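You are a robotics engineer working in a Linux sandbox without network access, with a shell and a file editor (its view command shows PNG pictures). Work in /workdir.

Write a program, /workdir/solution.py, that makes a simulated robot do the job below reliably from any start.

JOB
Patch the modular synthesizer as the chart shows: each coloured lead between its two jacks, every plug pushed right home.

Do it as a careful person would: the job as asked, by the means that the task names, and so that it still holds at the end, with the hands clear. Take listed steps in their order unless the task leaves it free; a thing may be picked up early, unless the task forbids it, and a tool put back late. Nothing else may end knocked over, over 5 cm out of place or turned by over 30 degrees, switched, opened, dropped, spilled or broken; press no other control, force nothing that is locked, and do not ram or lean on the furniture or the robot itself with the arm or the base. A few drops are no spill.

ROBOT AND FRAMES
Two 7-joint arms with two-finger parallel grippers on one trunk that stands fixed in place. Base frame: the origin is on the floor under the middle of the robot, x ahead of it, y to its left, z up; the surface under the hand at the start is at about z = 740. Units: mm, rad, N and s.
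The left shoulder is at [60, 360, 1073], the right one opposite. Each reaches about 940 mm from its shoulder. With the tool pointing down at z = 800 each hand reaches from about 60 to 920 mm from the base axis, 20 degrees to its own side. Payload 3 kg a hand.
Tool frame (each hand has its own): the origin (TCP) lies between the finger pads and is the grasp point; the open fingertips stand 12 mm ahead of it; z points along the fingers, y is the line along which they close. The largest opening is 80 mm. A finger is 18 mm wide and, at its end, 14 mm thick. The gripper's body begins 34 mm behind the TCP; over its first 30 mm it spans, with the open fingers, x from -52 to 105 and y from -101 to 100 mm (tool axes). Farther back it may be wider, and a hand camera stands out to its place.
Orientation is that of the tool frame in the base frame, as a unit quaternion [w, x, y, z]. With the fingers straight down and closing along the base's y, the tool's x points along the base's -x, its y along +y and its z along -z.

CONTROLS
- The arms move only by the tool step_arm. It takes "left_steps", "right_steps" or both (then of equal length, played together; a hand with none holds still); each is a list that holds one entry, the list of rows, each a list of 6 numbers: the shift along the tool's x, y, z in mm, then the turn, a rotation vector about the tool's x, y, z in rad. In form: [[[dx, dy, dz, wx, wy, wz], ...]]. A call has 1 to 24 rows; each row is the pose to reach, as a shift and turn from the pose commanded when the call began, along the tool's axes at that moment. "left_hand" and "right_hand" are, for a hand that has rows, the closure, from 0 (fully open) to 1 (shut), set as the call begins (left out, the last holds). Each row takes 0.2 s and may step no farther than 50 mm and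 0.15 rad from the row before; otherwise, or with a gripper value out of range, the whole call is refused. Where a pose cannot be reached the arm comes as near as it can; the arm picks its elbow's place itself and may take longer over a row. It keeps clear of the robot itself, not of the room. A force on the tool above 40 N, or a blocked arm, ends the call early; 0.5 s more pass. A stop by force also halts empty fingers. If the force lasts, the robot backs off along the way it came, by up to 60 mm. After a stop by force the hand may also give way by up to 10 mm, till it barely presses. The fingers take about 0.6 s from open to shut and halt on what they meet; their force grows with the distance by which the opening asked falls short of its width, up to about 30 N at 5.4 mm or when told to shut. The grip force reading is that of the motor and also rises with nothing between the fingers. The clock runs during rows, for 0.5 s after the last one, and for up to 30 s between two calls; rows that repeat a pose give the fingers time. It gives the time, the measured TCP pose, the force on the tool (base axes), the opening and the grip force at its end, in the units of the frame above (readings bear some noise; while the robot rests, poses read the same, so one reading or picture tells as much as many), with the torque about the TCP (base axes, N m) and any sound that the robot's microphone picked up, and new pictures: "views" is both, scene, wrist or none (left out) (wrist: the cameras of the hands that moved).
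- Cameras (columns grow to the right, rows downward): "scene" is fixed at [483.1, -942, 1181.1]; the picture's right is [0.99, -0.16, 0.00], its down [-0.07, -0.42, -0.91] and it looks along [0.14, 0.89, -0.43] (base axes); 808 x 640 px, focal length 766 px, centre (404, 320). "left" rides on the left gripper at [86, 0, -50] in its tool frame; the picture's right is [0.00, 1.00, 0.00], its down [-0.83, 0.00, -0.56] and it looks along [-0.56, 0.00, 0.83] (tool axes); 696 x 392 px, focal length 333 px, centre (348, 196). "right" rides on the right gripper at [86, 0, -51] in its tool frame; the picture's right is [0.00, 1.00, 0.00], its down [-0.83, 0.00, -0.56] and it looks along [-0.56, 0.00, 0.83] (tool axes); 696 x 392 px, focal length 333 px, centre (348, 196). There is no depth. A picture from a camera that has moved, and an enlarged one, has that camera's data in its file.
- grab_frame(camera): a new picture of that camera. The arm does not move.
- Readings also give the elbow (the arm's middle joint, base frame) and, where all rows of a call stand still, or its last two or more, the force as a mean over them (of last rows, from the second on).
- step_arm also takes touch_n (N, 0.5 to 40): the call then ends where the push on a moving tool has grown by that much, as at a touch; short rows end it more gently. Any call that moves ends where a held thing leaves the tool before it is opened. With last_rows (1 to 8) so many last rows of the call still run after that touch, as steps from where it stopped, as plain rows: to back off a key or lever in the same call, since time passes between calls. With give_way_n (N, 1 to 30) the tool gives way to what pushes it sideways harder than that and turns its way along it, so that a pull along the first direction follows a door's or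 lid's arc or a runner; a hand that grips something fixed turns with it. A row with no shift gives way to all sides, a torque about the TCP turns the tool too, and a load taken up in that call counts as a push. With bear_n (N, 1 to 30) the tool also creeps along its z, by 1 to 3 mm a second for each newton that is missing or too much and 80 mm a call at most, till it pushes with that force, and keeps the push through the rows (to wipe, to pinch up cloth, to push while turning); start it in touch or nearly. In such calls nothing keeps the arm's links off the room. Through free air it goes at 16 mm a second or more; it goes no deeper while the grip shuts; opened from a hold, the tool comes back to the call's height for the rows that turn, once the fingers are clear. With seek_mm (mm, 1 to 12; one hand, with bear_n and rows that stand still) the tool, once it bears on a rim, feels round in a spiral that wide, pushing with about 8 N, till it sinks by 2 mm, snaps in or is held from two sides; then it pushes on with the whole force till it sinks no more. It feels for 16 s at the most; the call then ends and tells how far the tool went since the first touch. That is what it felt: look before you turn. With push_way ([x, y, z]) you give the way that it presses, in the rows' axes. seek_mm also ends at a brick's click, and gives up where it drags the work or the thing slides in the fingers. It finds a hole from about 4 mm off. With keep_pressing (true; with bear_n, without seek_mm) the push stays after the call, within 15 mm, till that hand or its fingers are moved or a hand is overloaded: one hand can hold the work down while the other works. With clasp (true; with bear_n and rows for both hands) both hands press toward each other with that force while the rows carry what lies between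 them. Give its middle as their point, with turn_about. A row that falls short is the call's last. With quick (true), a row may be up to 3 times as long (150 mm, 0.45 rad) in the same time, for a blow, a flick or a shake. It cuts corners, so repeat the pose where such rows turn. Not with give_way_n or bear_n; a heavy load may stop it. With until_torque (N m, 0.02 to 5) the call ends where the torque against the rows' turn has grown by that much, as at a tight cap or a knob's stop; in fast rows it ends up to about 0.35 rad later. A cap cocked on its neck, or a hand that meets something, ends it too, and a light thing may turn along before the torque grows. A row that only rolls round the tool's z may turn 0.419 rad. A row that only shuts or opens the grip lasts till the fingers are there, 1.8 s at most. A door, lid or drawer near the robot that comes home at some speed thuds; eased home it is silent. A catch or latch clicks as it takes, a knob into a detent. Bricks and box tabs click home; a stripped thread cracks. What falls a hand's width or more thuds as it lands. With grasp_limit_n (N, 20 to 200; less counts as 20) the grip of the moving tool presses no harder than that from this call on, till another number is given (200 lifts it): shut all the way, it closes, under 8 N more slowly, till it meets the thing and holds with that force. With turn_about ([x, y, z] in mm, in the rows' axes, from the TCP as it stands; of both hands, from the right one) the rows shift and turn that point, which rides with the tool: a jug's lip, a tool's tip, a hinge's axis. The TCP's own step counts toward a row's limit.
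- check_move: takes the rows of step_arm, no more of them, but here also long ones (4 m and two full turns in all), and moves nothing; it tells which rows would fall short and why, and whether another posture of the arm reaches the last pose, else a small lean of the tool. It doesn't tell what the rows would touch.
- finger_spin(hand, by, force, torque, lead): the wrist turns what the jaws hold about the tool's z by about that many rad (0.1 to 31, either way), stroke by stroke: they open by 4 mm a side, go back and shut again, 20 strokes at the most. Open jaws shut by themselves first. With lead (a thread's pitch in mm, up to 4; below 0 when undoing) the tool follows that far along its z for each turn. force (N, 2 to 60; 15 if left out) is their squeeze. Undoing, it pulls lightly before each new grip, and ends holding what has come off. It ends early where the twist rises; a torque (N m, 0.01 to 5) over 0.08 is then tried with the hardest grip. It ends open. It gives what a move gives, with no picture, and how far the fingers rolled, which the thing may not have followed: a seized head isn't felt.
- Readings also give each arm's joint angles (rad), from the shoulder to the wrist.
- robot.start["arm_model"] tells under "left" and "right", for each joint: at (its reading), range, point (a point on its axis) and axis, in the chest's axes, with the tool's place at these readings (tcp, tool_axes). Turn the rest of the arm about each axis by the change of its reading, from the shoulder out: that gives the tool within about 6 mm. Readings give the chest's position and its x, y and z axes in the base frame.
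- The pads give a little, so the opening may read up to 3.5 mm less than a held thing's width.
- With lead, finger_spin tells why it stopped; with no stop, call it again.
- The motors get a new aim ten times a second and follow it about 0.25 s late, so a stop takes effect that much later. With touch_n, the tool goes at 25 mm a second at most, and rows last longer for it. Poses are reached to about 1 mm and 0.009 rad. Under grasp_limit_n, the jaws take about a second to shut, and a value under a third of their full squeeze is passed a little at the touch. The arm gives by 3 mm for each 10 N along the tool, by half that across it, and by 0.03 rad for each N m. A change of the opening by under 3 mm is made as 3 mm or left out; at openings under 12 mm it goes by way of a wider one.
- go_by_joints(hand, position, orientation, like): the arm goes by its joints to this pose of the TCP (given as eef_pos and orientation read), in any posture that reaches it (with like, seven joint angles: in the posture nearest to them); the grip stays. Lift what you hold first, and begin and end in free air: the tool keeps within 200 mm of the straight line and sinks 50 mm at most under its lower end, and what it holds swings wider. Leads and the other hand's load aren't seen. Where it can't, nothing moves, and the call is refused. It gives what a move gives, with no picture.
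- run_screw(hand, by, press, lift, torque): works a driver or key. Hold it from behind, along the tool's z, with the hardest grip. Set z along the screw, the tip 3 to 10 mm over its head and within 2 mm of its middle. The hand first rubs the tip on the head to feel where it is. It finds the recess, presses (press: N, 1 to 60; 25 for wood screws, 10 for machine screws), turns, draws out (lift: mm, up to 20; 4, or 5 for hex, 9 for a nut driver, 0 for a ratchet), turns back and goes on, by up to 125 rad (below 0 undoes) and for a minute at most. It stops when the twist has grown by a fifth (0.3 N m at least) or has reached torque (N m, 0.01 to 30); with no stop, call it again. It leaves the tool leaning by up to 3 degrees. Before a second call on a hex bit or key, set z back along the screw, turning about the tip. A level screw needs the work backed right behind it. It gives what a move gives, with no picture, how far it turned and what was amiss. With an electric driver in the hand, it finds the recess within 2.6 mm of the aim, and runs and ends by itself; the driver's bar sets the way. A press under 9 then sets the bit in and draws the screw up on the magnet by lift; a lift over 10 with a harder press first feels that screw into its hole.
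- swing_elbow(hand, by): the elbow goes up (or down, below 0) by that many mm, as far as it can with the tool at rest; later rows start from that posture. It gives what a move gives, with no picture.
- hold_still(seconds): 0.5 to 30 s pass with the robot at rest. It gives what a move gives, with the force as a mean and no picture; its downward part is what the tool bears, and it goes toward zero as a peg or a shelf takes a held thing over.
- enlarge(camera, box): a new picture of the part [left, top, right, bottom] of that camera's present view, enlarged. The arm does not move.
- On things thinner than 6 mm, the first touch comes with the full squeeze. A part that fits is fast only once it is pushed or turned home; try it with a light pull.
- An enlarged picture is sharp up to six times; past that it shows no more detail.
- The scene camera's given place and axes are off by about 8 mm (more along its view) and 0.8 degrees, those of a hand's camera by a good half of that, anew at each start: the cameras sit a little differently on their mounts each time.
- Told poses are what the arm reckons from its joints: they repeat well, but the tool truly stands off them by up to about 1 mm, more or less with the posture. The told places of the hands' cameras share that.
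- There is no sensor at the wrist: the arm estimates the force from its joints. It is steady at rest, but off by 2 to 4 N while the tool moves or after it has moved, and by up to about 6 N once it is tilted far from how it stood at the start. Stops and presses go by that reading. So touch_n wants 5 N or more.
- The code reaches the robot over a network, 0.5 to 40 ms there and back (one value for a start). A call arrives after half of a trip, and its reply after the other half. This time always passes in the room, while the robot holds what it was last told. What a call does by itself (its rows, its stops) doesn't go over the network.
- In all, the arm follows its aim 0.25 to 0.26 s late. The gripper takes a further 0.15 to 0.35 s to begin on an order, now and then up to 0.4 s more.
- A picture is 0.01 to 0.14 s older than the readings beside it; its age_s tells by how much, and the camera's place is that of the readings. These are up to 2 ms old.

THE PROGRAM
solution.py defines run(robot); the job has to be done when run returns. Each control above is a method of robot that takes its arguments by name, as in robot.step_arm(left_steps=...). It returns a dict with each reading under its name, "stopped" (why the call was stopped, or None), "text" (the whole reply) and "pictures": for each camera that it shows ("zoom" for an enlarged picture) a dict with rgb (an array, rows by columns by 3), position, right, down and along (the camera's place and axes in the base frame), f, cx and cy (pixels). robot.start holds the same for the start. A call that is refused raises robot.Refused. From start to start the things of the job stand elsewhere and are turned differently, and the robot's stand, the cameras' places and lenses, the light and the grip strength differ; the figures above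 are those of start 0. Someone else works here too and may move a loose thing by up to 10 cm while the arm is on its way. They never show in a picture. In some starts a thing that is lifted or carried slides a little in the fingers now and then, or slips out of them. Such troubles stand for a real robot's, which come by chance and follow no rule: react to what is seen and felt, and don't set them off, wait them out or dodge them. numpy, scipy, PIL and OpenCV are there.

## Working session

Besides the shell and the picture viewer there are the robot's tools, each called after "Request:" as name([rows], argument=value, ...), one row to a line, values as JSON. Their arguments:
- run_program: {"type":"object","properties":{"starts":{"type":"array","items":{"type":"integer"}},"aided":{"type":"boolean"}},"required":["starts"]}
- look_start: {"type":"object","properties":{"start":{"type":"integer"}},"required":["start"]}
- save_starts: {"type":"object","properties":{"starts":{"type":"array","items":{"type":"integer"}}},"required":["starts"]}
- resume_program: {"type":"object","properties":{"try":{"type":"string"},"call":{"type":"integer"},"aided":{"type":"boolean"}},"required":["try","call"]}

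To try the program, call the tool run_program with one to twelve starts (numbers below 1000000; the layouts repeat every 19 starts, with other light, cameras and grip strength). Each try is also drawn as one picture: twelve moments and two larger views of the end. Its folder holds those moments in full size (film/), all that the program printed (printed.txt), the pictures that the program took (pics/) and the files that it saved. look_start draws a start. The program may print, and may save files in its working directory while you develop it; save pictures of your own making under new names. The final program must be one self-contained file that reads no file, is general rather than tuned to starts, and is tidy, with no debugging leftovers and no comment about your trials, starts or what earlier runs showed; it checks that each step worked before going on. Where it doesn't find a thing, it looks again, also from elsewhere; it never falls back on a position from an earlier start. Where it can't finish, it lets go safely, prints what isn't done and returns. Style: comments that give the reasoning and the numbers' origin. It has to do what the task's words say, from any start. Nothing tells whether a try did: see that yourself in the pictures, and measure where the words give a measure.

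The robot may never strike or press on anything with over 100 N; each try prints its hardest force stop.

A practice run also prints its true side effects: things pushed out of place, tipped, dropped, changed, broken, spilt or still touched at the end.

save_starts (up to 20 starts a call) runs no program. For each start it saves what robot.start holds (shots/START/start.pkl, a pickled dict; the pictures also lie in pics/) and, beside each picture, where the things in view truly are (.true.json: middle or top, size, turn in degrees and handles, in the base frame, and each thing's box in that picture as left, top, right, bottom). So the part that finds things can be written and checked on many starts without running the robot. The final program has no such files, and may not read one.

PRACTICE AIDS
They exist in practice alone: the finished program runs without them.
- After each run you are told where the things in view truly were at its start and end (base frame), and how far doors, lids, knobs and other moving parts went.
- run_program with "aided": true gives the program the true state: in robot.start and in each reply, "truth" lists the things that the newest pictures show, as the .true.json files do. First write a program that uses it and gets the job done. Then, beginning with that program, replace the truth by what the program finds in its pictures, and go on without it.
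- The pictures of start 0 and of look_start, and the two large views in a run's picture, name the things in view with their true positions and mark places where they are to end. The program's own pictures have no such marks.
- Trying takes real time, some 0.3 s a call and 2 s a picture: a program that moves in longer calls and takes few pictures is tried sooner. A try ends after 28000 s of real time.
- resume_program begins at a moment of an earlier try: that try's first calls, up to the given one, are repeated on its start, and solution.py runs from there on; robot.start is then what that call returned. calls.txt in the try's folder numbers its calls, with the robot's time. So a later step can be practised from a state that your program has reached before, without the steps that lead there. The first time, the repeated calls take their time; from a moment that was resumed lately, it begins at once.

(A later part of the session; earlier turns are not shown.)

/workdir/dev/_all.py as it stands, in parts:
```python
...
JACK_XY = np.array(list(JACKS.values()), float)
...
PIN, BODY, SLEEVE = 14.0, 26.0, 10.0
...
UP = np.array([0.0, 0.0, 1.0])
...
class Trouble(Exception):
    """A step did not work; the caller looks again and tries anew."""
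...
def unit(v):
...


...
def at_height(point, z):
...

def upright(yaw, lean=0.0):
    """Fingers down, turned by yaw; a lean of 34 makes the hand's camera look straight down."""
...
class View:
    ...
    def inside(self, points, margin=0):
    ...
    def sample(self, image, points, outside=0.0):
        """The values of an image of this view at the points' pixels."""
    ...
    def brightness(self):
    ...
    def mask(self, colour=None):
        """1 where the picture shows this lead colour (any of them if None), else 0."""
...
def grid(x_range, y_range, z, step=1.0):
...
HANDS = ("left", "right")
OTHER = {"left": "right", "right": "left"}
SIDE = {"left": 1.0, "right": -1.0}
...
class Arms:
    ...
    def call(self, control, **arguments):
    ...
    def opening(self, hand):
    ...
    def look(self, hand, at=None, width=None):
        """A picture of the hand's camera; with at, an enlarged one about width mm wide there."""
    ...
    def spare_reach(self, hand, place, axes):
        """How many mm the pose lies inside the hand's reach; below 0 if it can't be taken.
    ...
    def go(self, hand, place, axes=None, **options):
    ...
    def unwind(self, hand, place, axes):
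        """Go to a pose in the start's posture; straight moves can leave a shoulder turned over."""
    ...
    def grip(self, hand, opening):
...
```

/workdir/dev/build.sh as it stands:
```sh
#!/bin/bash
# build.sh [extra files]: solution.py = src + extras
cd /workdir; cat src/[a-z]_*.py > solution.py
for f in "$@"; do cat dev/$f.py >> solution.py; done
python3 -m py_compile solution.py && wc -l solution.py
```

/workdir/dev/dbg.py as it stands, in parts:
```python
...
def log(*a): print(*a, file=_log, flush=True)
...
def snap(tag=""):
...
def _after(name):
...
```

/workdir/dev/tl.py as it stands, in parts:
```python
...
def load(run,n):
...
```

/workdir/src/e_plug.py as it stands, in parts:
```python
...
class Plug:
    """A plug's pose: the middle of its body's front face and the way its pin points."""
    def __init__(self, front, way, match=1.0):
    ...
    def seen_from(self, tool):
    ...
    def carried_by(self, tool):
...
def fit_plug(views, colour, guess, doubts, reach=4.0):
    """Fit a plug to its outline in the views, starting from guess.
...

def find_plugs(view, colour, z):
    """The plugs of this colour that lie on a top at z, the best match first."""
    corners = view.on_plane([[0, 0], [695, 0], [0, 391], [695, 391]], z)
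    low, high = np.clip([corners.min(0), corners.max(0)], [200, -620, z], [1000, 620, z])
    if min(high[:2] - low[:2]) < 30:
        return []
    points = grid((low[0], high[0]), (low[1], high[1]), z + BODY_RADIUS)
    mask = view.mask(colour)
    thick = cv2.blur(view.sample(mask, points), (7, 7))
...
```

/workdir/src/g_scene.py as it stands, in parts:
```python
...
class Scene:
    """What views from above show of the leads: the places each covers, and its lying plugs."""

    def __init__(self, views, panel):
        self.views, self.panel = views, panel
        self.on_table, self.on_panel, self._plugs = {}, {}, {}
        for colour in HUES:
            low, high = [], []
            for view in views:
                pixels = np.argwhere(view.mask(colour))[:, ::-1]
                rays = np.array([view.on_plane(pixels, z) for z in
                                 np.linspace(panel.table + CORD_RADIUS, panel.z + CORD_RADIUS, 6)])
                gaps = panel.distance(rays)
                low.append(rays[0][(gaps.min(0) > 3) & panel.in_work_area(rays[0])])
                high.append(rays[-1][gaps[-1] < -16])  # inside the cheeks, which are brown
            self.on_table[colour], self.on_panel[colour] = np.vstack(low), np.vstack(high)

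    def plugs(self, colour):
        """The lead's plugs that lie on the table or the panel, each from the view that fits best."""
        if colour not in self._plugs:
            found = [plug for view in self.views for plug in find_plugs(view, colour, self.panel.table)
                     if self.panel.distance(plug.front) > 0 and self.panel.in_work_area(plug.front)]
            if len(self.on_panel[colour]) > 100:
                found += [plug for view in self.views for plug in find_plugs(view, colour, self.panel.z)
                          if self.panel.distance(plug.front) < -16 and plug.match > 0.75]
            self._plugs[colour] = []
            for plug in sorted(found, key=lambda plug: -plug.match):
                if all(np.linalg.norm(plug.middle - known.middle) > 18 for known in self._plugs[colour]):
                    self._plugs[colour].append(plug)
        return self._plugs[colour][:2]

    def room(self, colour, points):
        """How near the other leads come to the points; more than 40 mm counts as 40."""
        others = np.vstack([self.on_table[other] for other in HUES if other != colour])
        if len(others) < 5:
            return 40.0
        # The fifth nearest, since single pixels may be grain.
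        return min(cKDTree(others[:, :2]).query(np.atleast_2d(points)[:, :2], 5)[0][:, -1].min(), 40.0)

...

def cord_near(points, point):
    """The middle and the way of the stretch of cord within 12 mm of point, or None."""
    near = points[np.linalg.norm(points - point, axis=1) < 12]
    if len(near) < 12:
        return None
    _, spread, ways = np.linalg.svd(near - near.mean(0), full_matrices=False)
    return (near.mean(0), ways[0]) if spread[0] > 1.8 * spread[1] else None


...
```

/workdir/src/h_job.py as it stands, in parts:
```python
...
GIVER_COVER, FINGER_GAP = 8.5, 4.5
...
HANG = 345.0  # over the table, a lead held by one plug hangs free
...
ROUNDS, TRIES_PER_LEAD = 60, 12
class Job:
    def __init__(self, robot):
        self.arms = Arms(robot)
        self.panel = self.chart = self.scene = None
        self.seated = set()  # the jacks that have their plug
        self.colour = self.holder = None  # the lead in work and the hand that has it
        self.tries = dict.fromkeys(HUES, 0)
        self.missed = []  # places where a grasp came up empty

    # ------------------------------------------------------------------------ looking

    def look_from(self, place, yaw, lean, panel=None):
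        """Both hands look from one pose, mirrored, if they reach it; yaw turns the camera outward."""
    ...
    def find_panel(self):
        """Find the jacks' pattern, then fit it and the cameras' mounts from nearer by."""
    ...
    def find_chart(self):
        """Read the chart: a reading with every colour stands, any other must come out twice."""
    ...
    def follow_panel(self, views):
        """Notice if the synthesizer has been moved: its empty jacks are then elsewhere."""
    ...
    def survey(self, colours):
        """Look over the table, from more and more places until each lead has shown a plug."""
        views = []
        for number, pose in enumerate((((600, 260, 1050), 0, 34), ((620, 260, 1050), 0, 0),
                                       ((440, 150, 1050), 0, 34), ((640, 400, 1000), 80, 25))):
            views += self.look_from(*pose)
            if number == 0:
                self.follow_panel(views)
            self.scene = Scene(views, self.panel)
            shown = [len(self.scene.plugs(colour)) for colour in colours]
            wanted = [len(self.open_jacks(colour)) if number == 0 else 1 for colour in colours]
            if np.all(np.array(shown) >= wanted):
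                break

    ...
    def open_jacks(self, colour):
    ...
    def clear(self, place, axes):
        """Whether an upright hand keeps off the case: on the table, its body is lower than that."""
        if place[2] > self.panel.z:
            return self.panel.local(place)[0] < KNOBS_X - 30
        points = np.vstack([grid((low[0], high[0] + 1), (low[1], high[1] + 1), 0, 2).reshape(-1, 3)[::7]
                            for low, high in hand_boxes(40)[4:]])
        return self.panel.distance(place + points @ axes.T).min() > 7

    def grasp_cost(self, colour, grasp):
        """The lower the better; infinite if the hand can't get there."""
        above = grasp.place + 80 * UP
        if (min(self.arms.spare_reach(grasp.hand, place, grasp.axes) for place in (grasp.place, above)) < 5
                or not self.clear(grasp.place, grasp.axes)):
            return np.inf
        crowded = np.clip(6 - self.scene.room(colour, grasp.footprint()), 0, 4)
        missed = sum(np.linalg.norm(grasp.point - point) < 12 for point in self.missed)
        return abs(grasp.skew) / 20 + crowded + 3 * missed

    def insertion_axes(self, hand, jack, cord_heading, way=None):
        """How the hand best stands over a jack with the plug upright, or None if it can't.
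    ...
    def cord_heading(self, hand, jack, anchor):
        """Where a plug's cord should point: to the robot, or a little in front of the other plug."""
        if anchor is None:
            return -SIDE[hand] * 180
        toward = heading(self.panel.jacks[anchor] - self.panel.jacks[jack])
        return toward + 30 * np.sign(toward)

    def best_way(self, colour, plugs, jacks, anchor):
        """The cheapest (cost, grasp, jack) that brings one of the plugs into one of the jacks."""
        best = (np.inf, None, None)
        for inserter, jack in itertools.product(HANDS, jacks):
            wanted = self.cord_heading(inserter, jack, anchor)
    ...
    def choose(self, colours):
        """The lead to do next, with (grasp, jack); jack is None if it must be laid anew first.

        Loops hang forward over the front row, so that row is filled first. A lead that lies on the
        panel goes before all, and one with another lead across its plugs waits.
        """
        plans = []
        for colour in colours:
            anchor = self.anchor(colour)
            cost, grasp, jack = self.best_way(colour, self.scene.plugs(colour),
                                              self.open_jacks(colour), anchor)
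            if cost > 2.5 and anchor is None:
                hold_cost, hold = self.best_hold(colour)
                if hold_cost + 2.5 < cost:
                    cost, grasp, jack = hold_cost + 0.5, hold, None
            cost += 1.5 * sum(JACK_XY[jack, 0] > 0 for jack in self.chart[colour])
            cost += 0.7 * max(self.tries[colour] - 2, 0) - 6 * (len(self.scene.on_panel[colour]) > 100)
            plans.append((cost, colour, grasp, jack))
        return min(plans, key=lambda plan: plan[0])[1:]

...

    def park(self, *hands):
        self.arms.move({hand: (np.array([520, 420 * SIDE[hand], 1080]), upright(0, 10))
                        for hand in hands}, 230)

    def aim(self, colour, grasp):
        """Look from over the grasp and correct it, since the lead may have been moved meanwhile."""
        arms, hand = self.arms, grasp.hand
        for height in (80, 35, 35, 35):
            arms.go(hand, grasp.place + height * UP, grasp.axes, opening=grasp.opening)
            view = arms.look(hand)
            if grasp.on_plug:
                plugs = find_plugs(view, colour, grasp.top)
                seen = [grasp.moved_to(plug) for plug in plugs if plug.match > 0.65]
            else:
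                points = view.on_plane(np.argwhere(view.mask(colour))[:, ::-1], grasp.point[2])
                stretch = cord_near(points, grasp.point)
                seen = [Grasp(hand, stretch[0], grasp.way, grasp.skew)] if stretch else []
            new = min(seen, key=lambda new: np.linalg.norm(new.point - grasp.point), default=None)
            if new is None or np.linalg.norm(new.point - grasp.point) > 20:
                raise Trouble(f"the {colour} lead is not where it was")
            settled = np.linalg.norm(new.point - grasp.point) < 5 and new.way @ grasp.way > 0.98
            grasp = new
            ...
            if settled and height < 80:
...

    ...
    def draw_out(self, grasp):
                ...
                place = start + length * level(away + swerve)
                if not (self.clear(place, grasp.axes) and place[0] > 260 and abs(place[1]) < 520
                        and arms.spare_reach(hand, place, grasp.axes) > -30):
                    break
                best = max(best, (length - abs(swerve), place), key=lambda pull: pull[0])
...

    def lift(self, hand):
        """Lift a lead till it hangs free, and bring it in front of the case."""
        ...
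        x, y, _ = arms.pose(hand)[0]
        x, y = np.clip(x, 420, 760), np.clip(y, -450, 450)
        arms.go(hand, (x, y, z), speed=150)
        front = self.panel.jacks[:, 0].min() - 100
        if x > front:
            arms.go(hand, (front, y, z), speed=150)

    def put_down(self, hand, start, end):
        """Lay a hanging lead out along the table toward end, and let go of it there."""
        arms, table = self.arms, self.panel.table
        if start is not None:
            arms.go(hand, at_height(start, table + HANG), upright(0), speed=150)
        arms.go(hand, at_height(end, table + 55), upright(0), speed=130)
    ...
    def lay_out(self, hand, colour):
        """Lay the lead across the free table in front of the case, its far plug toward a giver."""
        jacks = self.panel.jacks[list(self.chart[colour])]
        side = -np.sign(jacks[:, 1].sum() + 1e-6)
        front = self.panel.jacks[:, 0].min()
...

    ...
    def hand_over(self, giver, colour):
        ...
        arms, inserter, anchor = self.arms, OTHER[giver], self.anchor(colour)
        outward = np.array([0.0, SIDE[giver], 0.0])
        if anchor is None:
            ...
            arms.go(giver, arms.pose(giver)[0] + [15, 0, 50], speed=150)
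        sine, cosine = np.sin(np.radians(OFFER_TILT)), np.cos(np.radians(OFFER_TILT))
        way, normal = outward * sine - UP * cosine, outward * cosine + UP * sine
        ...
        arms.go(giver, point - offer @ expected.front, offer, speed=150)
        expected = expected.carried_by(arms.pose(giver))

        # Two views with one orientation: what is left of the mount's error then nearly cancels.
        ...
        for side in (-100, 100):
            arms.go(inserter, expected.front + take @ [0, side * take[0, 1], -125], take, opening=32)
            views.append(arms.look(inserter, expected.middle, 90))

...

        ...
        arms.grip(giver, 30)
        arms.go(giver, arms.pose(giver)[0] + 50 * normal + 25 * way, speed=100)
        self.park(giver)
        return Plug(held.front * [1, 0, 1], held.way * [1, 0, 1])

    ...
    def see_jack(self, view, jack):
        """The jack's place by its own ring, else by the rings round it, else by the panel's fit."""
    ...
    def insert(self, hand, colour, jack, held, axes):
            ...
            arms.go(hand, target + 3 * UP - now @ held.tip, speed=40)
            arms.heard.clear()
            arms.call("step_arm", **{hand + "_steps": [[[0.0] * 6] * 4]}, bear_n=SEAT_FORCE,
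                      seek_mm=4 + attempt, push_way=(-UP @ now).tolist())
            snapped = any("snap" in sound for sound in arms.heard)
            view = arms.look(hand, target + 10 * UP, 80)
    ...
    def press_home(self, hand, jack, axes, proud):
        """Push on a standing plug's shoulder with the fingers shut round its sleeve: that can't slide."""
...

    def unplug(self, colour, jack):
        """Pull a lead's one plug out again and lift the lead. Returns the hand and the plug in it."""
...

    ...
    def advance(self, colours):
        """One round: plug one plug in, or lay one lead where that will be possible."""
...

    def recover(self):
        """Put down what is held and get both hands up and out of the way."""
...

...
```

```bash
cd /workdir; cat > dev/ed.py <<'E'
def sub(f,a,b):
    f='/workdir/src/'+f; s=open(f).read(); assert s.count(a)==1,(f,a,s.count(a)); open(f,'w').write(s.replace(a,b))
def between(f,a,b,new):
    f='/workdir/src/'+f; s=open(f).read(); assert s.count(a)==1,(a,s.count(a)); i=s.index(a); j=s.index(b,i) if b else len(s); open(f,'w').write(s[:i]+new+s[j:])
E
cd dev; python3 - <<'E'
from ed import *
H='h_job.py'
sub('g_scene.py','''    def __init__(self, views, panel):
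        self.views, self.panel = views, panel
''','''    def __init__(self, views, panel, begun):
        self.views, self.panel, self.begun = views, panel, begun
''')
sub('g_scene.py','''            if len(self.on_panel[colour]) > 100:
''','''            if self.lies_on_panel(colour):
''')
sub('g_scene.py','''    def room(self, colour, points):''','''    def lies_on_panel(self, colour):
        return colour not in self.begun and len(self.on_panel[colour]) > 100  # pixels: 30 mm of cord

    def room(self, colour, points):''')
sub('g_scene.py','''def cord_near(points, point):''','''def find_wall(view, z):
    """The y at which the table ends on the left; a wall stands there, within the elbow's reach."""
    points = grid((380, 620), (470, 700), z, 2.0)
    profile = np.median(view.sample(view.brightness(), points), axis=0)
    profile = profile[view.inside(points, 2).all(0)]
    steps = np.abs(profile[4:] - profile[:-4])
    return points[0, steps.argmax() + 2 if steps.max() > 0.1 else len(profile) - 1, 1]


def cord_near(points, point):''')
sub(H,'''        self.panel = self.chart = self.scene = None
''','''        self.panel = self.chart = self.scene = self.wall = None
''')
sub(H,'''                                       ((440, 150, 1050), 0, 34), ((640, 400, 1000), 80, 25))):
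            views += self.look_from(*pose)
            if number == 0:
                self.follow_panel(views)
            self.scene = Scene(views, self.panel)
''','''                                       ((440, 160, 1050), 0, 34), ((640, 330, 1000), 80, 25))):
            views += self.look_from(*pose)
            if number == 0:
                self.follow_panel(views)
                self.wall = self.wall or find_wall(views[0], self.panel.table)
            begun = [colour for colour in self.chart if self.anchor(colour) is not None]
            self.scene = Scene(views, self.panel, begun)
''')
sub(H,'''        if place[2] > self.panel.z:
            return''','''        if place[1] > self.wall - 125:  # the forearm bulges that far
            return False
        if place[2] > self.panel.z:
            return''')
sub(H,'''"""Whether an upright hand keeps off the case: on the table, its body is lower than that."""''','''"""Whether an upright hand keeps off the wall, and off the case, which is as high as its body."""''')
sub(H,'''        return abs(grasp.skew) / 20 + crowded + 3 * missed
''','''        cramped = max(grasp.place[1] - self.wall + 180, -SIDE[grasp.hand] * grasp.place[1] - 60, 0)
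        return abs(grasp.skew) / 20 + crowded + 3 * missed + cramped / 100
''')
sub(H,'''            cost += 1.5 * sum(''','''            elif cost > 6:
                grasp = None
            cost += 1.5 * sum(''')
sub(H,"6 * (len(self.scene.on_panel[colour]) > 100)","6 * self.scene.lies_on_panel(colour)")
between(H,'    def park(self, *hands):','    def aim(','''    def park(self, hand):
        """Get an empty hand out of the other's way, by its joints: that keeps the elbow in."""
        place = np.array([430, min(self.wall - 170, 440) if hand == "left" else -470, 1150])
        if np.linalg.norm(self.arms.pose(hand)[0] - place) > 20:
            try:
                self.arms.unwind(hand, place, upright(0, 10))
            except self.arms.robot.Refused:
                self.arms.go(hand, place, upright(0, 10))

''')
sub(H,'''                if not (self.clear(place, grasp.axes) and place[0] > 260 and abs(place[1]) < 520
                        and arms.spare_reach(hand, place, grasp.axes) > -30):''','''                if not (self.clear(place, grasp.axes) and place[0] > 260
                        and -200 < SIDE[hand] * place[1] < 520
                        and arms.spare_reach(hand, place, grasp.axes) > -30):''')
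sub(H,'''        x, y = np.clip(x, 420, 760), np.clip(y, -450, 450)
''','''        x, y = np.clip(x, 420, 760), SIDE[hand] * np.clip(SIDE[hand] * y, -80, 450)
''')
between(H,'        jacks = self.panel.jacks[list(self.chart[colour])]\n        side','    # ----','''        front = self.panel.jacks[:, 0].min()
        lines = [np.linspace([front - ahead, -80 * SIDE[hand], 0], [front - ahead, 220 * SIDE[hand], 0], 16)
                 for ahead in (160, 130, 190, 220)]
        line = max(lines, key=lambda line: self.scene.room(colour, line))
        if SIDE[hand] * self.panel.jacks[list(self.chart[colour]), 1].sum() < 0:
            line = line[::-1]  # this hand will be the giver
        self.put_down(hand, line[0], line[-1])

''')
between(H,'        outward = np.array([0.0, SIDE[giver], 0.0])','        sine, cosine','''        if anchor is None:
            point = np.array([min(self.panel.origin[0] - 130, 540), 0.0, self.panel.table + HANG])
        else:
            # In front of the plug that is in, and near enough for the cord to stay slack.
            point = self.panel.origin + self.panel.axes @ [-115, JACK_XY[anchor, 1] + 40 * SIDE[giver], 140]
            point[1] = SIDE[giver] * min(SIDE[giver] * point[1], 100)
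            arms.go(giver, arms.pose(giver)[0] + [15, 0, 50], speed=150)
        outward = SIDE[giver] * unit(np.cross(UP, point))  # square to the way from the trunk
''')
sub(H,'''        expected = expected.carried_by(arms.pose(giver))
''','''        if giver == "left" and arms.state["left_elbow"][1] > self.wall - 200:
            arms.call("swing_elbow", hand=giver, by=150)  # up is also in, away from the wall
        expected = expected.carried_by(arms.pose(giver))
''')
sub(H,"take @ [0, side * take[0, 1], -125]","take @ [0, side * np.sign(take[0, 1]), -125]")
sub(H,'''        arms.go(giver, arms.pose(giver)[0] + 50 * normal + 25 * way, speed=100)
''','''        arms.go(giver, arms.pose(giver)[0] + 100 * normal + 50 * way, speed=120)
''')
sub(H,'''            arms.heard.clear()
''','''            sounds = len(arms.heard)
''')
sub(H,'for sound in arms.heard)','for sound in arms.heard[sounds:])')
between(H,'    def unplug(self','    # ----','''    def reach_over(self, jack):
        """Bring the nearer hand over a plug that is in, fingers open. Returns it and its axes."""
        arms, target = self.arms, self.panel.jacks[jack]
        hand = "left" if target[1] > 0 else "right"
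        axes = self.insertion_axes(hand, jack, -SIDE[hand] * 180)
        if axes is None:
            raise Trouble("no hand reaches the jack")
        self.park(OTHER[hand])
        arms.go(hand, target + 200 * UP, axes, opening=22)
        arms.go(hand, target + 75 * UP - 5 * axes[:, 2], speed=100)
        return hand, axes

    def unplug(self, colour, jack):
        """Pull a lead's one plug out again and lift the lead. Returns the hand and the plug in it."""
        arms, target = self.arms, self.panel.jacks[jack]
        hand, axes = self.reach_over(jack)
        place = target + (GIVER_COVER + FINGER_GAP + 7) * UP - 5 * axes[:, 2]
        arms.go(hand, place, speed=25, touch_n=10)
        held = Plug(target, -UP).seen_from(arms.pose(hand))
        if not 8.5 < arms.grip(hand, 0) < 12.5:
            self.doubt = True
            raise Trouble(f"the {colour} plug could not be gripped in its jack")
        self.holder = hand
        self.seated.discard(jack)
        arms.go(hand, place + 30 * UP, speed=30)
        self.lift(hand)
        return hand, held

    def check_plugs(self):
        """Look at the plugs that are in: from behind, where no cord hangs, then from the front.

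        One that is out is to be done again, one that stands proud is pressed home. Returns whether
        all were right.
        """
        unsure = {jack: colour for colour, pair in self.chart.items() for jack in pair if jack in self.seated}
        proud, shown = {}, dict.fromkeys(unsure, 0.0)
        for pose in (((50, 150, 130), 180, 5), ((-50, 150, 130), 0, 0), ((20, 200, 130), 110, 5)):
            for view in self.look_from(*pose, self.panel) if unsure else ():
                for jack in [jack for jack in unsure if SIDE[view.hand] * JACK_XY[jack, 1] > -30]:
                    colour, place = unsure[jack], self.see_jack(view, jack)
                    close = self.arms.look(view.hand, place + 15 * UP, 90)
                    plug = fit_standing(close, colour, place)
                    axis = place + np.arange(4.0, BODY)[:, None] * UP
                    shown[jack] = max(shown[jack], close.sample(close.mask(colour), axis).mean())
                    log("    check", jack, colour, round(plug.match, 2), plug.front - place, round(shown[jack], 2))
                    if plug.match > 0.6:
                        proud[jack] = plug.front[2] - self.panel.z
                        del unsure[jack]
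        out = {jack for jack in unsure if shown[jack] < 0.4}
        self.seated -= out
        self.doubt = False
        loose = [jack for jack in proud if proud[jack] > 2.0]
        for jack in loose:
            hand, axes = self.reach_over(jack)
            self.press_home(hand, jack, axes, proud[jack])
            self.arms.go(hand, self.panel.jacks[jack] + 200 * UP)
        return not out and not loose

''')
sub('e_plug.py','''def find_plugs(view''','''def fit_standing(view, colour, jack):
    """The plug that stands in the jack at this place; only its height is open."""
    def doubts(plug):
        return [*(plug.front - jack) / [0.3, 0.3, 20.0], *plug.way[:2] / 0.03]

    return max((fit_plug([view], colour, Plug(jack + proud * UP, -UP), doubts, 3.0)
                for proud in (0, 4, 8)), key=lambda plug: plug.match)


def find_plugs(view''')
sub(H,'''        self.missed = []  # places where a grasp came up empty
''','''        self.missed = []  # places where a grasp came up empty
        self.doubt = False  # whether a plug that was in may have come out
''')
between(H,'    def recover(self):',None,'''    def withdraw(self, hand):
        """Put down what the hand holds, or just open it, and get it up and out of the way."""
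        arms = self.arms
        place, axes = arms.pose(hand)
        if hand == self.holder and arms.opening(hand) > 0.7:
            anchor = self.anchor(self.colour)
            if anchor is None:
                self.lift(hand)
                self.lay_out(hand, self.colour)
            else:
                arms.go(hand, at_height(place, max(place[2], self.panel.z + 110)), speed=80)
                self.put_down(hand, None, self.panel.jacks[anchor] - 200 * self.panel.axes[:, 0])
        elif place[2] < 1130:
            arms.grip(hand, max(arms.opening(hand), 20))
            arms.go(hand, place - 50 * axes[:, 2], speed=80)
            arms.go(hand, at_height(arms.pose(hand)[0], max(place[2] + 30, 1000)))
        self.park(hand)

    def recover(self):
        """After trouble, free both hands: the empty one first, as it may be in the other's way."""
        for hand in sorted(HANDS, key=lambda hand: hand == self.holder):
            for _ in range(3):
                try:
                    self.withdraw(hand)
                    break
                except (Trouble, self.arms.robot.Refused) as trouble:
                    log("TROUBLE in recovery", trouble)
                    self.holder = None if hand == self.holder else self.holder
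        self.holder = None

    def left_to_do(self):
        return [colour for colour in self.chart if self.open_jacks(colour)]

    def patch(self):
        """Work through the leads, and stop once a look at all plugs finds nothing to put right."""
        for _ in range(ROUNDS):
            colours = [colour for colour in self.left_to_do() if self.tries[colour] < TRIES_PER_LEAD]
            sounds = len(self.arms.heard)
            try:
                if self.doubt or not colours:
                    if self.check_plugs() and not colours:
                        return
                else:
                    self.advance(colours)
            except (Trouble, self.arms.robot.Refused) as trouble:
                log("TROUBLE", trouble, "|", [l for l in self.arms.state["text"].splitlines() if not l.startswith(("left_", "right_", "chest"))])
                snap("trouble")
                self.recover()
            self.doubt |= any("pop" in sound for sound in self.arms.heard[sounds:])

    def run(self):
        self.find_panel()
        log("PANEL", self.panel.origin, self.panel.yaw, {h: (m[:3], np.degrees(m[3:])) for h, m in self.arms.mount.items()})
        self.find_chart()
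        self.patch()
        log("WALL", self.wall)
        for hand in HANDS:
            self.park(hand)


def run(robot):
    Job(robot).run()
''')
E
cd ..; cat > dev/x2.py <<'E'
for _n in ("insert",): _after(_n)
E
dev/build.sh dbg x2; cd dev; python3 - <<'E'
from tl import *
for s in range(12):
    v=load(f'009_start{s}',4); print(s,find_wall(v,740),end='; ')
E
```

```text
1460 solution.py
0 588.0; 1 648.0; 2 584.0; 3 592.0; 4 592.0; 5 548.0; 6 592.0; 7 632.0; 8 542.0; 9 628.0; 10 596.0; 11 544.0; 
```

Request:
run_program(starts=[0,2,3,5,10,12])

```text
start 0: the program ran to its end; ended at 1719 s after 1041 calls; force stops 0; side effects: none; picture: runs/013_start0/film.png
truly, at the start (base frame, mm): blue patch lead middle [555.0, 276.0, 743.0]; blue plug middle [475.0, 323.0, 746.0], turned 56.0 degrees; blue plug middle [453.0, 292.0, 746.0], turned 56.0 degrees; yellow patch lead middle [615.0, 226.0, 743.0]; yellow plug middle [517.0, 248.0, 746.0], turned 88.0 degrees; yellow plug middle [516.0, 210.0, 746.0], turned 88.0 degrees; purple patch lead middle [606.0, 121.0, 743.0]; purple plug middle [515.0, 163.0, 746.0], turned 76.0 degrees; purple plug middle [506.0, 126.0, 746.0], turned 76.0 degrees; green patch lead middle [605.0, -245.0, 743.0]; green plug middle [536.0, -174.0, 746.0], turned 81.0 degrees; green plug middle [530.0, -212.0, 746.0], turned 81.0 degrees; orange patch lead middle [600.0, -383.0, 743.0]; orange plug middle [510.0, -340.0, 746.0], turned 75.0 degrees; orange plug middle [500.0, -376.0, 746.0], turned 75.0 degrees; red patch lead middle [693.0, -442.0, 743.0]
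truly, at the end (base frame, mm): blue patch lead middle [569.0, -208.0, 804.0]; blue plug middle [613.0, -220.0, 803.0], turned -92.0 degrees; blue plug middle [588.0, -156.0, 803.0], turned 81.0 degrees; yellow patch lead middle [456.0, 75.0, 789.0]; yellow plug middle [535.0, 78.0, 803.0], turned 71.0 degrees; yellow plug middle [369.0, 10.0, 746.0], turned -109.0 degrees; purple patch lead middle [595.0, -120.0, 816.0]; purple plug middle [576.0, -125.0, 803.0], turned 133.0 degrees; purple plug middle [551.0, -61.0, 804.0], turned -83.0 degrees; green patch lead middle [593.0, -260.0, 743.0]; green plug middle [538.0, -178.0, 746.0], turned 73.0 degrees; green plug middle [514.0, -224.0, 746.0], turned 75.0 degrees; orange patch lead middle [562.0, -105.0, 829.0]; orange plug middle [634.0, -175.0, 803.0], turned -116.0 degrees; orange plug middle [572.0, -17.0, 803.0], turned -83.0 degrees; red patch lead middle [532.0, -53.0, 830.0]
truly, parts that move: amplifier gain knob turns from 0 (shut) to 270 (open) degrees: 135 at the start, 135 to 135 on the way, 135 at the end; sequencer tempo knob turns from 0 (shut) to 270 (open) degrees: 135 at the start, 135 to 135 on the way, 135 at the end; filter peak knob turns from 0 (shut) to 270 (open) degrees: 135 at the start, 135 to 135 on the way, 135 at the end; modulator rate knob turns from 0 (shut) to 270 (open) degrees: 135 at the start, 135 to 135 on the way, 135 at the end; oscillator tune knob turns from 0 (shut) to 270 (open) degrees: 135 at the start, 135 to 135 on the way, 135 at the end
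seated 9

start 2: the program ran to its end; ended at 1764 s after 1077 calls; force stops 0; side effects: none; picture: runs/013_start2/film.png
truly, at the start (base frame, mm): blue patch lead middle [572.0, 361.0, 743.0]; blue plug middle [506.0, 436.0, 746.0], turned 52.0 degrees; blue plug middle [482.0, 406.0, 746.0], turned 52.0 degrees; yellow patch lead middle [686.0, 349.0, 743.0]; yellow plug middle [595.0, 390.0, 746.0], turned 77.0 degrees; yellow plug middle [586.0, 352.0, 746.0], turned 77.0 degrees; purple patch lead middle [643.0, 119.0, 743.0]; purple plug middle [563.0, 180.0, 746.0], turned 63.0 degrees; purple plug middle [546.0, 146.0, 746.0], turned 63.0 degrees; green patch lead middle [591.0, -169.0, 743.0]; green plug middle [491.0, -170.0, 746.0], turned 101.0 degrees; green plug middle [498.0, -207.0, 746.0], turned 101.0 degrees; orange patch lead middle [595.0, -280.0, 743.0]; orange plug middle [500.0, -311.0, 746.0], turned 119.0 degrees; orange plug middle [518.0, -344.0, 746.0], turned 119.0 degrees; red patch lead middle [752.0, -446.0, 743.0]
truly, at the end (base frame, mm): blue patch lead middle [691.0, -143.0, 823.0]; blue plug middle [678.0, -125.0, 803.0], turned -104.0 degrees; blue plug middle [677.0, -193.0, 803.0], turned -102.0 degrees; yellow patch lead middle [670.0, 133.0, 827.0]; yellow plug middle [719.0, 181.0, 803.0], turned -106.0 degrees; yellow plug middle [718.0, 113.0, 803.0], turned -80.0 degrees; purple patch lead middle [642.0, -43.0, 815.0]; purple plug middle [680.0, -23.0, 804.0], turned -92.0 degrees; purple plug middle [678.0, -90.0, 803.0], turned -113.0 degrees; green patch lead middle [601.0, 155.0, 775.0]; green plug middle [495.0, 144.0, 746.0], turned 32.0 degrees; green plug middle [683.0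, 147.0, 803.0], turned -99.0 degrees; orange patch lead middle [625.0, -1.0, 812.0]; orange plug middle [524.0, 34.0, 748.0], turned 171.0 degrees; orange plug middle [716.0, 11.0, 803.0], turned 94.0 degrees; red patch lead middle [663.0, -10.0, 831.0]
truly, parts that move: amplifier gain knob turns from 0 (shut) to 270 (open) degrees: 135 at the start, 135 to 135 on the way, 135 at the end; filter peak knob turns from 0 (shut) to 270 (open) degrees: 135 at the start, 135 to 135 on the way, 135 at the end; sequencer tempo knob turns from 0 (shut) to 270 (open) degrees: 135 at the start, 135 to 135 on the way, 135 at the end
seated 10

start 3: the program ran to its end; ended at 2168 s after 1334 calls; force stops 1, the hardest at 40 N; side effects: pressed on wallx+ with the arm or base; picture: runs/013_start3/film.png
truly, at the start (base frame, mm): blue patch lead middle [676.0, 404.0, 743.0]; blue plug middle [576.0, 418.0, 746.0], turned 92.0 degrees; blue plug middle [578.0, 380.0, 746.0], turned 92.0 degrees; yellow patch lead middle [540.0, 261.0, 743.0]; yellow plug middle [459.0, 270.0, 746.0], turned 66.0 degrees; yellow plug middle [443.0, 235.0, 746.0], turned 66.0 degrees; purple patch lead middle [628.0, 229.0, 743.0]; purple plug middle [536.0, 241.0, 746.0], turned 81.0 degrees; purple plug middle [530.0, 203.0, 746.0], turned 81.0 degrees; green patch lead middle [579.0, -247.0, 743.0]; green plug middle [477.0, -238.0, 746.0], turned 109.0 degrees; green plug middle [489.0, -274.0, 746.0], turned 109.0 degrees; orange patch lead middle [732.0, -347.0, 743.0]; orange plug middle [634.0, -325.0, 746.0], turned 89.0 degrees; orange plug middle [633.0, -363.0, 746.0], turned 89.0 degrees; red patch lead middle [606.0, -427.0, 743.0]
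truly, at the end (base frame, mm): blue patch lead middle [638.0, -146.0, 822.0]; blue plug middle [613.0, -130.0, 803.0], turned -84.0 degrees; blue plug middle [615.0, -198.0, 803.0], turned -119.0 degrees; yellow patch lead middle [541.0, 78.0, 793.0]; yellow plug middle [641.0, 109.0, 803.0], turned -99.0 degrees; yellow plug middle [406.0, 89.0, 748.0], turned -165.0 degrees; purple patch lead middle [584.0, -73.0, 810.0]; purple plug middle [612.0, -96.0, 805.0], turned -98.0 degrees; purple plug middle [609.0, -28.0, 803.0], turned 59.0 degrees; green patch lead middle [550.0, -7.0, 781.0]; green plug middle [607.0, 40.0, 803.0], turned -6.0 degrees; green plug middle [428.0, 29.0, 751.0], turned 97.0 degrees; orange patch lead middle [617.0, -77.0, 821.0]; orange plug middle [650.0, -162.0, 803.0], turned 96.0 degrees; orange plug middle [644.0, 7.0, 803.0], turned -64.0 degrees; red patch lead middle [598.0, -14.0, 822.0]
truly, parts that move: sequencer tempo knob turns from 0 (shut) to 270 (open) degrees: 135 at the start, 135 to 135 on the way, 135 at the end; oscillator tune knob turns from 0 (shut) to 270 (open) degrees: 135 at the start, 135 to 135 on the way, 135 at the end; modulator rate knob turns from 0 (shut) to 270 (open) degrees: 135 at the start, 135 to 135 on the way, 135 at the end; filter peak knob turns from 0 (shut) to 270 (open) degrees: 135 at the start, 135 to 135 on the way, 135 at the end; envelope decay knob turns from 0 (shut) to 270 (open) degrees: 135 at the start, 135 to 135 on the way, 135 at the end
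seated 10

start 5: the program ran to its end; ended at 2632 s after 1664 calls; force stops 0; side effects: pressed on wallx+ with the arm or base; picture: runs/013_start5/film.png
truly, at the start (base frame, mm): blue patch lead middle [864.0, 348.0, 743.0]; blue plug middle [788.0, 413.0, 746.0], turned 60.0 degrees; blue plug middle [769.0, 380.0, 746.0], turned 60.0 degrees; yellow patch lead middle [609.0, 293.0, 743.0]; yellow plug middle [513.0, 263.0, 746.0], turned 119.0 degrees; yellow plug middle [532.0, 229.0, 746.0], turned 119.0 degrees; purple patch lead middle [847.0, 244.0, 743.0]; purple plug middle [755.0, 282.0, 746.0], turned 78.0 degrees; purple plug middle [747.0, 245.0, 746.0], turned 78.0 degrees; green patch lead middle [647.0, -316.0, 743.0]; green plug middle [552.0, -284.0, 746.0], turned 83.0 degrees; green plug middle [547.0, -322.0, 746.0], turned 83.0 degrees; orange patch lead middle [844.0, -417.0, 743.0]; orange plug middle [752.0, -376.0, 746.0], turned 76.0 degrees; orange plug middle [743.0, -413.0, 746.0], turned 76.0 degrees; red patch lead middle [704.0, -425.0, 743.0]
truly, at the end (base frame, mm): blue patch lead middle [657.0, -186.0, 822.0]; blue plug middle [660.0, -175.0, 807.0], turned -143.0 degrees; blue plug middle [661.0, -243.0, 803.0], turned -112.0 degrees; yellow patch lead middle [615.0, 97.0, 794.0]; yellow plug middle [511.0, 61.0, 746.0], turned 66.0 degrees; yellow plug middle [690.0, 64.0, 803.0], turned -101.0 degrees; purple patch lead middle [627.0, -110.0, 807.0]; purple plug middle [659.0, -141.0, 803.0], turned -94.0 degrees; purple plug middle [657.0, -73.0, 803.0], turned 63.0 degrees; green patch lead middle [651.0, 27.0, 816.0]; green plug middle [653.0, 97.0, 803.0], turned -53.0 degrees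; green plug middle [656.0, -5.0, 803.0], turned -137.0 degrees; orange patch lead middle [606.0, -35.0, 781.0]; orange plug middle [500.0, -48.0, 746.0], turned 36.0 degrees; orange plug middle [692.0, -38.0, 803.0], turned -99.0 degrees; red patch lead middle [674.0, -85.0, 822.0]
truly, parts that move: modulator rate knob turns from 0 (shut) to 270 (open) degrees: 135 at the start, 135 to 135 on the way, 135 at the end; filter peak knob turns from 0 (shut) to 270 (open) degrees: 135 at the start, 135 to 135 on the way, 135 at the end; envelope decay knob turns from 0 (shut) to 270 (open) degrees: 135 at the start, 135 to 135 on the way, 135 at the end; oscillator tune knob turns from 0 (shut) to 270 (open) degrees: 135 at the start, 135 to 135 on the way, 135 at the end; sequencer tempo knob turns from 0 (shut) to 270 (open) degrees: 135 at the start, 135 to 135 on the way, 135 at the end; amplifier gain knob turns from 0 (shut) to 270 (open) degrees: 135 at the start, 135 to 135 on the way, 135 at the end
seated 10

start 10: the program ran to its end; ended at 2727 s after 1523 calls; force stops 2, the hardest at 40 N; side effects: wj synth was pushed out of place; wj purple lead is still touched; picture: runs/013_start10/film.png
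truly, at the start (base frame, mm): blue patch lead middle [749.0, 422.0, 743.0]; blue plug middle [662.0, 472.0, 746.0], turned 71.0 degrees; blue plug middle [649.0, 436.0, 746.0], turned 71.0 degrees; yellow patch lead middle [613.0, 264.0, 743.0]; yellow plug middle [513.0, 254.0, 746.0], turned 106.0 degrees; yellow plug middle [523.0, 218.0, 746.0], turned 106.0 degrees; purple patch lead middle [825.0, 284.0, 743.0]; purple plug middle [725.0, 285.0, 746.0], turned 100.0 degrees; purple plug middle [731.0, 247.0, 746.0], turned 100.0 degrees; green patch lead middle [639.0, -207.0, 743.0]; green plug middle [541.0, -228.0, 746.0], turned 113.0 degrees; green plug middle [556.0, -263.0, 746.0], turned 113.0 degrees; orange patch lead middle [867.0, -380.0, 743.0]; orange plug middle [779.0, -333.0, 746.0], turned 73.0 degrees; orange plug middle [768.0, -370.0, 746.0], turned 73.0 degrees; red patch lead middle [770.0, -418.0, 743.0]
truly, at the end (base frame, mm): blue patch lead middle [537.0, -141.0, 830.0]; blue plug middle [513.0, -68.0, 814.0], turned -35.0 degrees; blue plug middle [478.0, -126.0, 814.0], turned -173.0 degrees; yellow patch lead middle [592.0, 150.0, 774.0]; yellow plug middle [619.0, 98.0, 807.0], turned -93.0 degrees; purple patch lead middle [447.0, -488.0, 1061.0]; purple plug middle [405.0, -487.0, 1136.0], turned 22.0 degrees; purple plug middle [446.0, -483.0, 946.0], turned -178.0 degrees; green patch lead middle [628.0, 106.0, 820.0]; green plug middle [679.0, 58.0, 804.0], turned 114.0 degrees; green plug middle [650.0, 167.0, 813.0], turned -112.0 degrees; orange patch lead middle [524.0, 24.0, 791.0]; orange plug middle [565.0, 20.0, 818.0], turned -55.0 degrees; red patch lead middle [593.0, 146.0, 801.0]; red plug middle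 [616.0, 108.0, 813.0], turned -119.0 degrees
truly, parts that move: sequencer tempo knob turns from 0 (shut) to 270 (open) degrees: 135 at the start, 135 to 135 on the way, 135 at the end; modulator rate knob turns from 0 (shut) to 270 (open) degrees: 135 at the start, 135 to 135 on the way, 135 at the end; filter peak knob turns from 0 (shut) to 270 (open) degrees: 135 at the start, 135 to 135 on the way, 135 at the end; envelope decay knob turns from 0 (shut) to 270 (open) degrees: 135 at the start, 135 to 135 on the way, 135 at the end; amplifier gain knob turns from 0 (shut) to 270 (open) degrees: 135 at the start, 135 to 135 on the way, 135 at the end
seated 2

start 12: the program ran to its end; ended at 2374 s after 1392 calls; force stops 0; side effects: pressed on wallx+ with the arm or base; picture: runs/013_start12/film.png
truly, at the start (base frame, mm): blue patch lead middle [628.0, 310.0, 743.0]; blue plug middle [548.0, 259.0, 746.0], turned 121.0 degrees; blue plug middle [567.0, 226.0, 746.0], turned 121.0 degrees; yellow patch lead middle [756.0, 283.0, 743.0]; yellow plug middle [659.0, 307.0, 746.0], turned 87.0 degrees; yellow plug middle [657.0, 269.0, 746.0], turned 87.0 degrees; purple patch lead middle [638.0, 92.0, 743.0]; purple plug middle [558.0, 152.0, 746.0], turned 64.0 degrees; purple plug middle [541.0, 118.0, 746.0], turned 64.0 degrees; green patch lead middle [644.0, -214.0, 791.0]; green plug middle [579.0, -184.0, 746.0], turned 85.0 degrees; green plug middle [576.0, -222.0, 746.0], turned 85.0 degrees; orange patch lead middle [722.0, -325.0, 743.0]; orange plug middle [630.0, -363.0, 746.0], turned 123.0 degrees; orange plug middle [650.0, -394.0, 746.0], turned 123.0 degrees; red patch lead middle [653.0, -456.0, 743.0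]
truly, at the end (base frame, mm): blue patch lead middle [602.0, 328.0, 743.0]; blue plug middle [533.0, 264.0, 746.0], turned 130.0 degrees; blue plug middle [539.0, 248.0, 746.0], turned 120.0 degrees; yellow patch lead middle [627.0, 108.0, 796.0]; yellow plug middle [708.0, 124.0, 803.0], turned -126.0 degrees; yellow plug middle [599.0, 147.0, 746.0], turned 58.0 degrees; purple patch lead middle [642.0, -109.0, 805.0]; purple plug middle [674.0, -80.0, 803.0], turned -87.0 degrees; purple plug middle [599.0, -112.0, 749.0], turned -92.0 degrees; green patch lead middle [637.0, 36.0, 804.0]; green plug middle [673.0, -12.0, 803.0], turned 70.0 degrees; green plug middle [672.0, 90.0, 803.0], turned -67.0 degrees; orange patch lead middle [614.0, -41.0, 791.0]; orange plug middle [519.0, -53.0, 746.0], turned 30.0 degrees; orange plug middle [709.0, -46.0, 803.0], turned -96.0 degrees; red patch lead middle [598.0, 6.0, 784.0]
truly, parts that move: oscillator tune knob turns from 0 (shut) to 270 (open) degrees: 135 at the start, 135 to 135 on the way, 135 at the end; amplifier gain knob turns from 0 (shut) to 270 (open) degrees: 135 at the start, 135 to 135 on the way, 135 at the end; filter peak knob turns from 0 (shut) to 270 (open) degrees: 135 at the start, 135 to 135 on the way, 135 at the end; sequencer tempo knob turns from 0 (shut) to 270 (open) degrees: 135 at the start, 135 to 135 on the way, 135 at the end
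seated 6
```

```bash
cd /workdir; ls; ls runs | tail -20; wc -l src/*.py dev/*.py
```

```text
__pycache__
dev
pics
runs
shots
solution.py
src
start0
009_start10
009_start11
009_start2
009_start3
009_start4
009_start5
009_start6
009_start7
009_start8
009_start9
010_start0
011_start2
011_start3
012_start1
013_start0
013_start10
013_start12
013_start2
013_start3
013_start5
    82 src/a_head.py
    91 src/b_view.py
   126 src/c_panel.py
    67 src/d_chart.py
   157 src/e_plug.py
   151 src/f_hands.py
    92 src/g_scene.py
   625 src/h_job.py
  1391 dev/_all.py
    43 dev/ba0.py
    25 dev/col.py
    68 dev/dbg.py
    38 dev/e1.py
    47 dev/e2.py
    58 dev/e3.py
    34 dev/e4.py
    39 dev/e5.py
     4 dev/ed.py
    16 dev/k1.py
     8 dev/k2.py
    27 dev/k3.py
    28 dev/k4.py
    30 dev/kin.py
    69 dev/lib0.py
    16 dev/mont.py
    29 dev/rng.py
    16 dev/t1.py
    17 dev/t2.py
     9 dev/t3.py
    18 dev/t4.py
    29 dev/tl.py
    28 dev/x1.py
     1 dev/x2.py
    29 dev/x3.py
  3508 total
```

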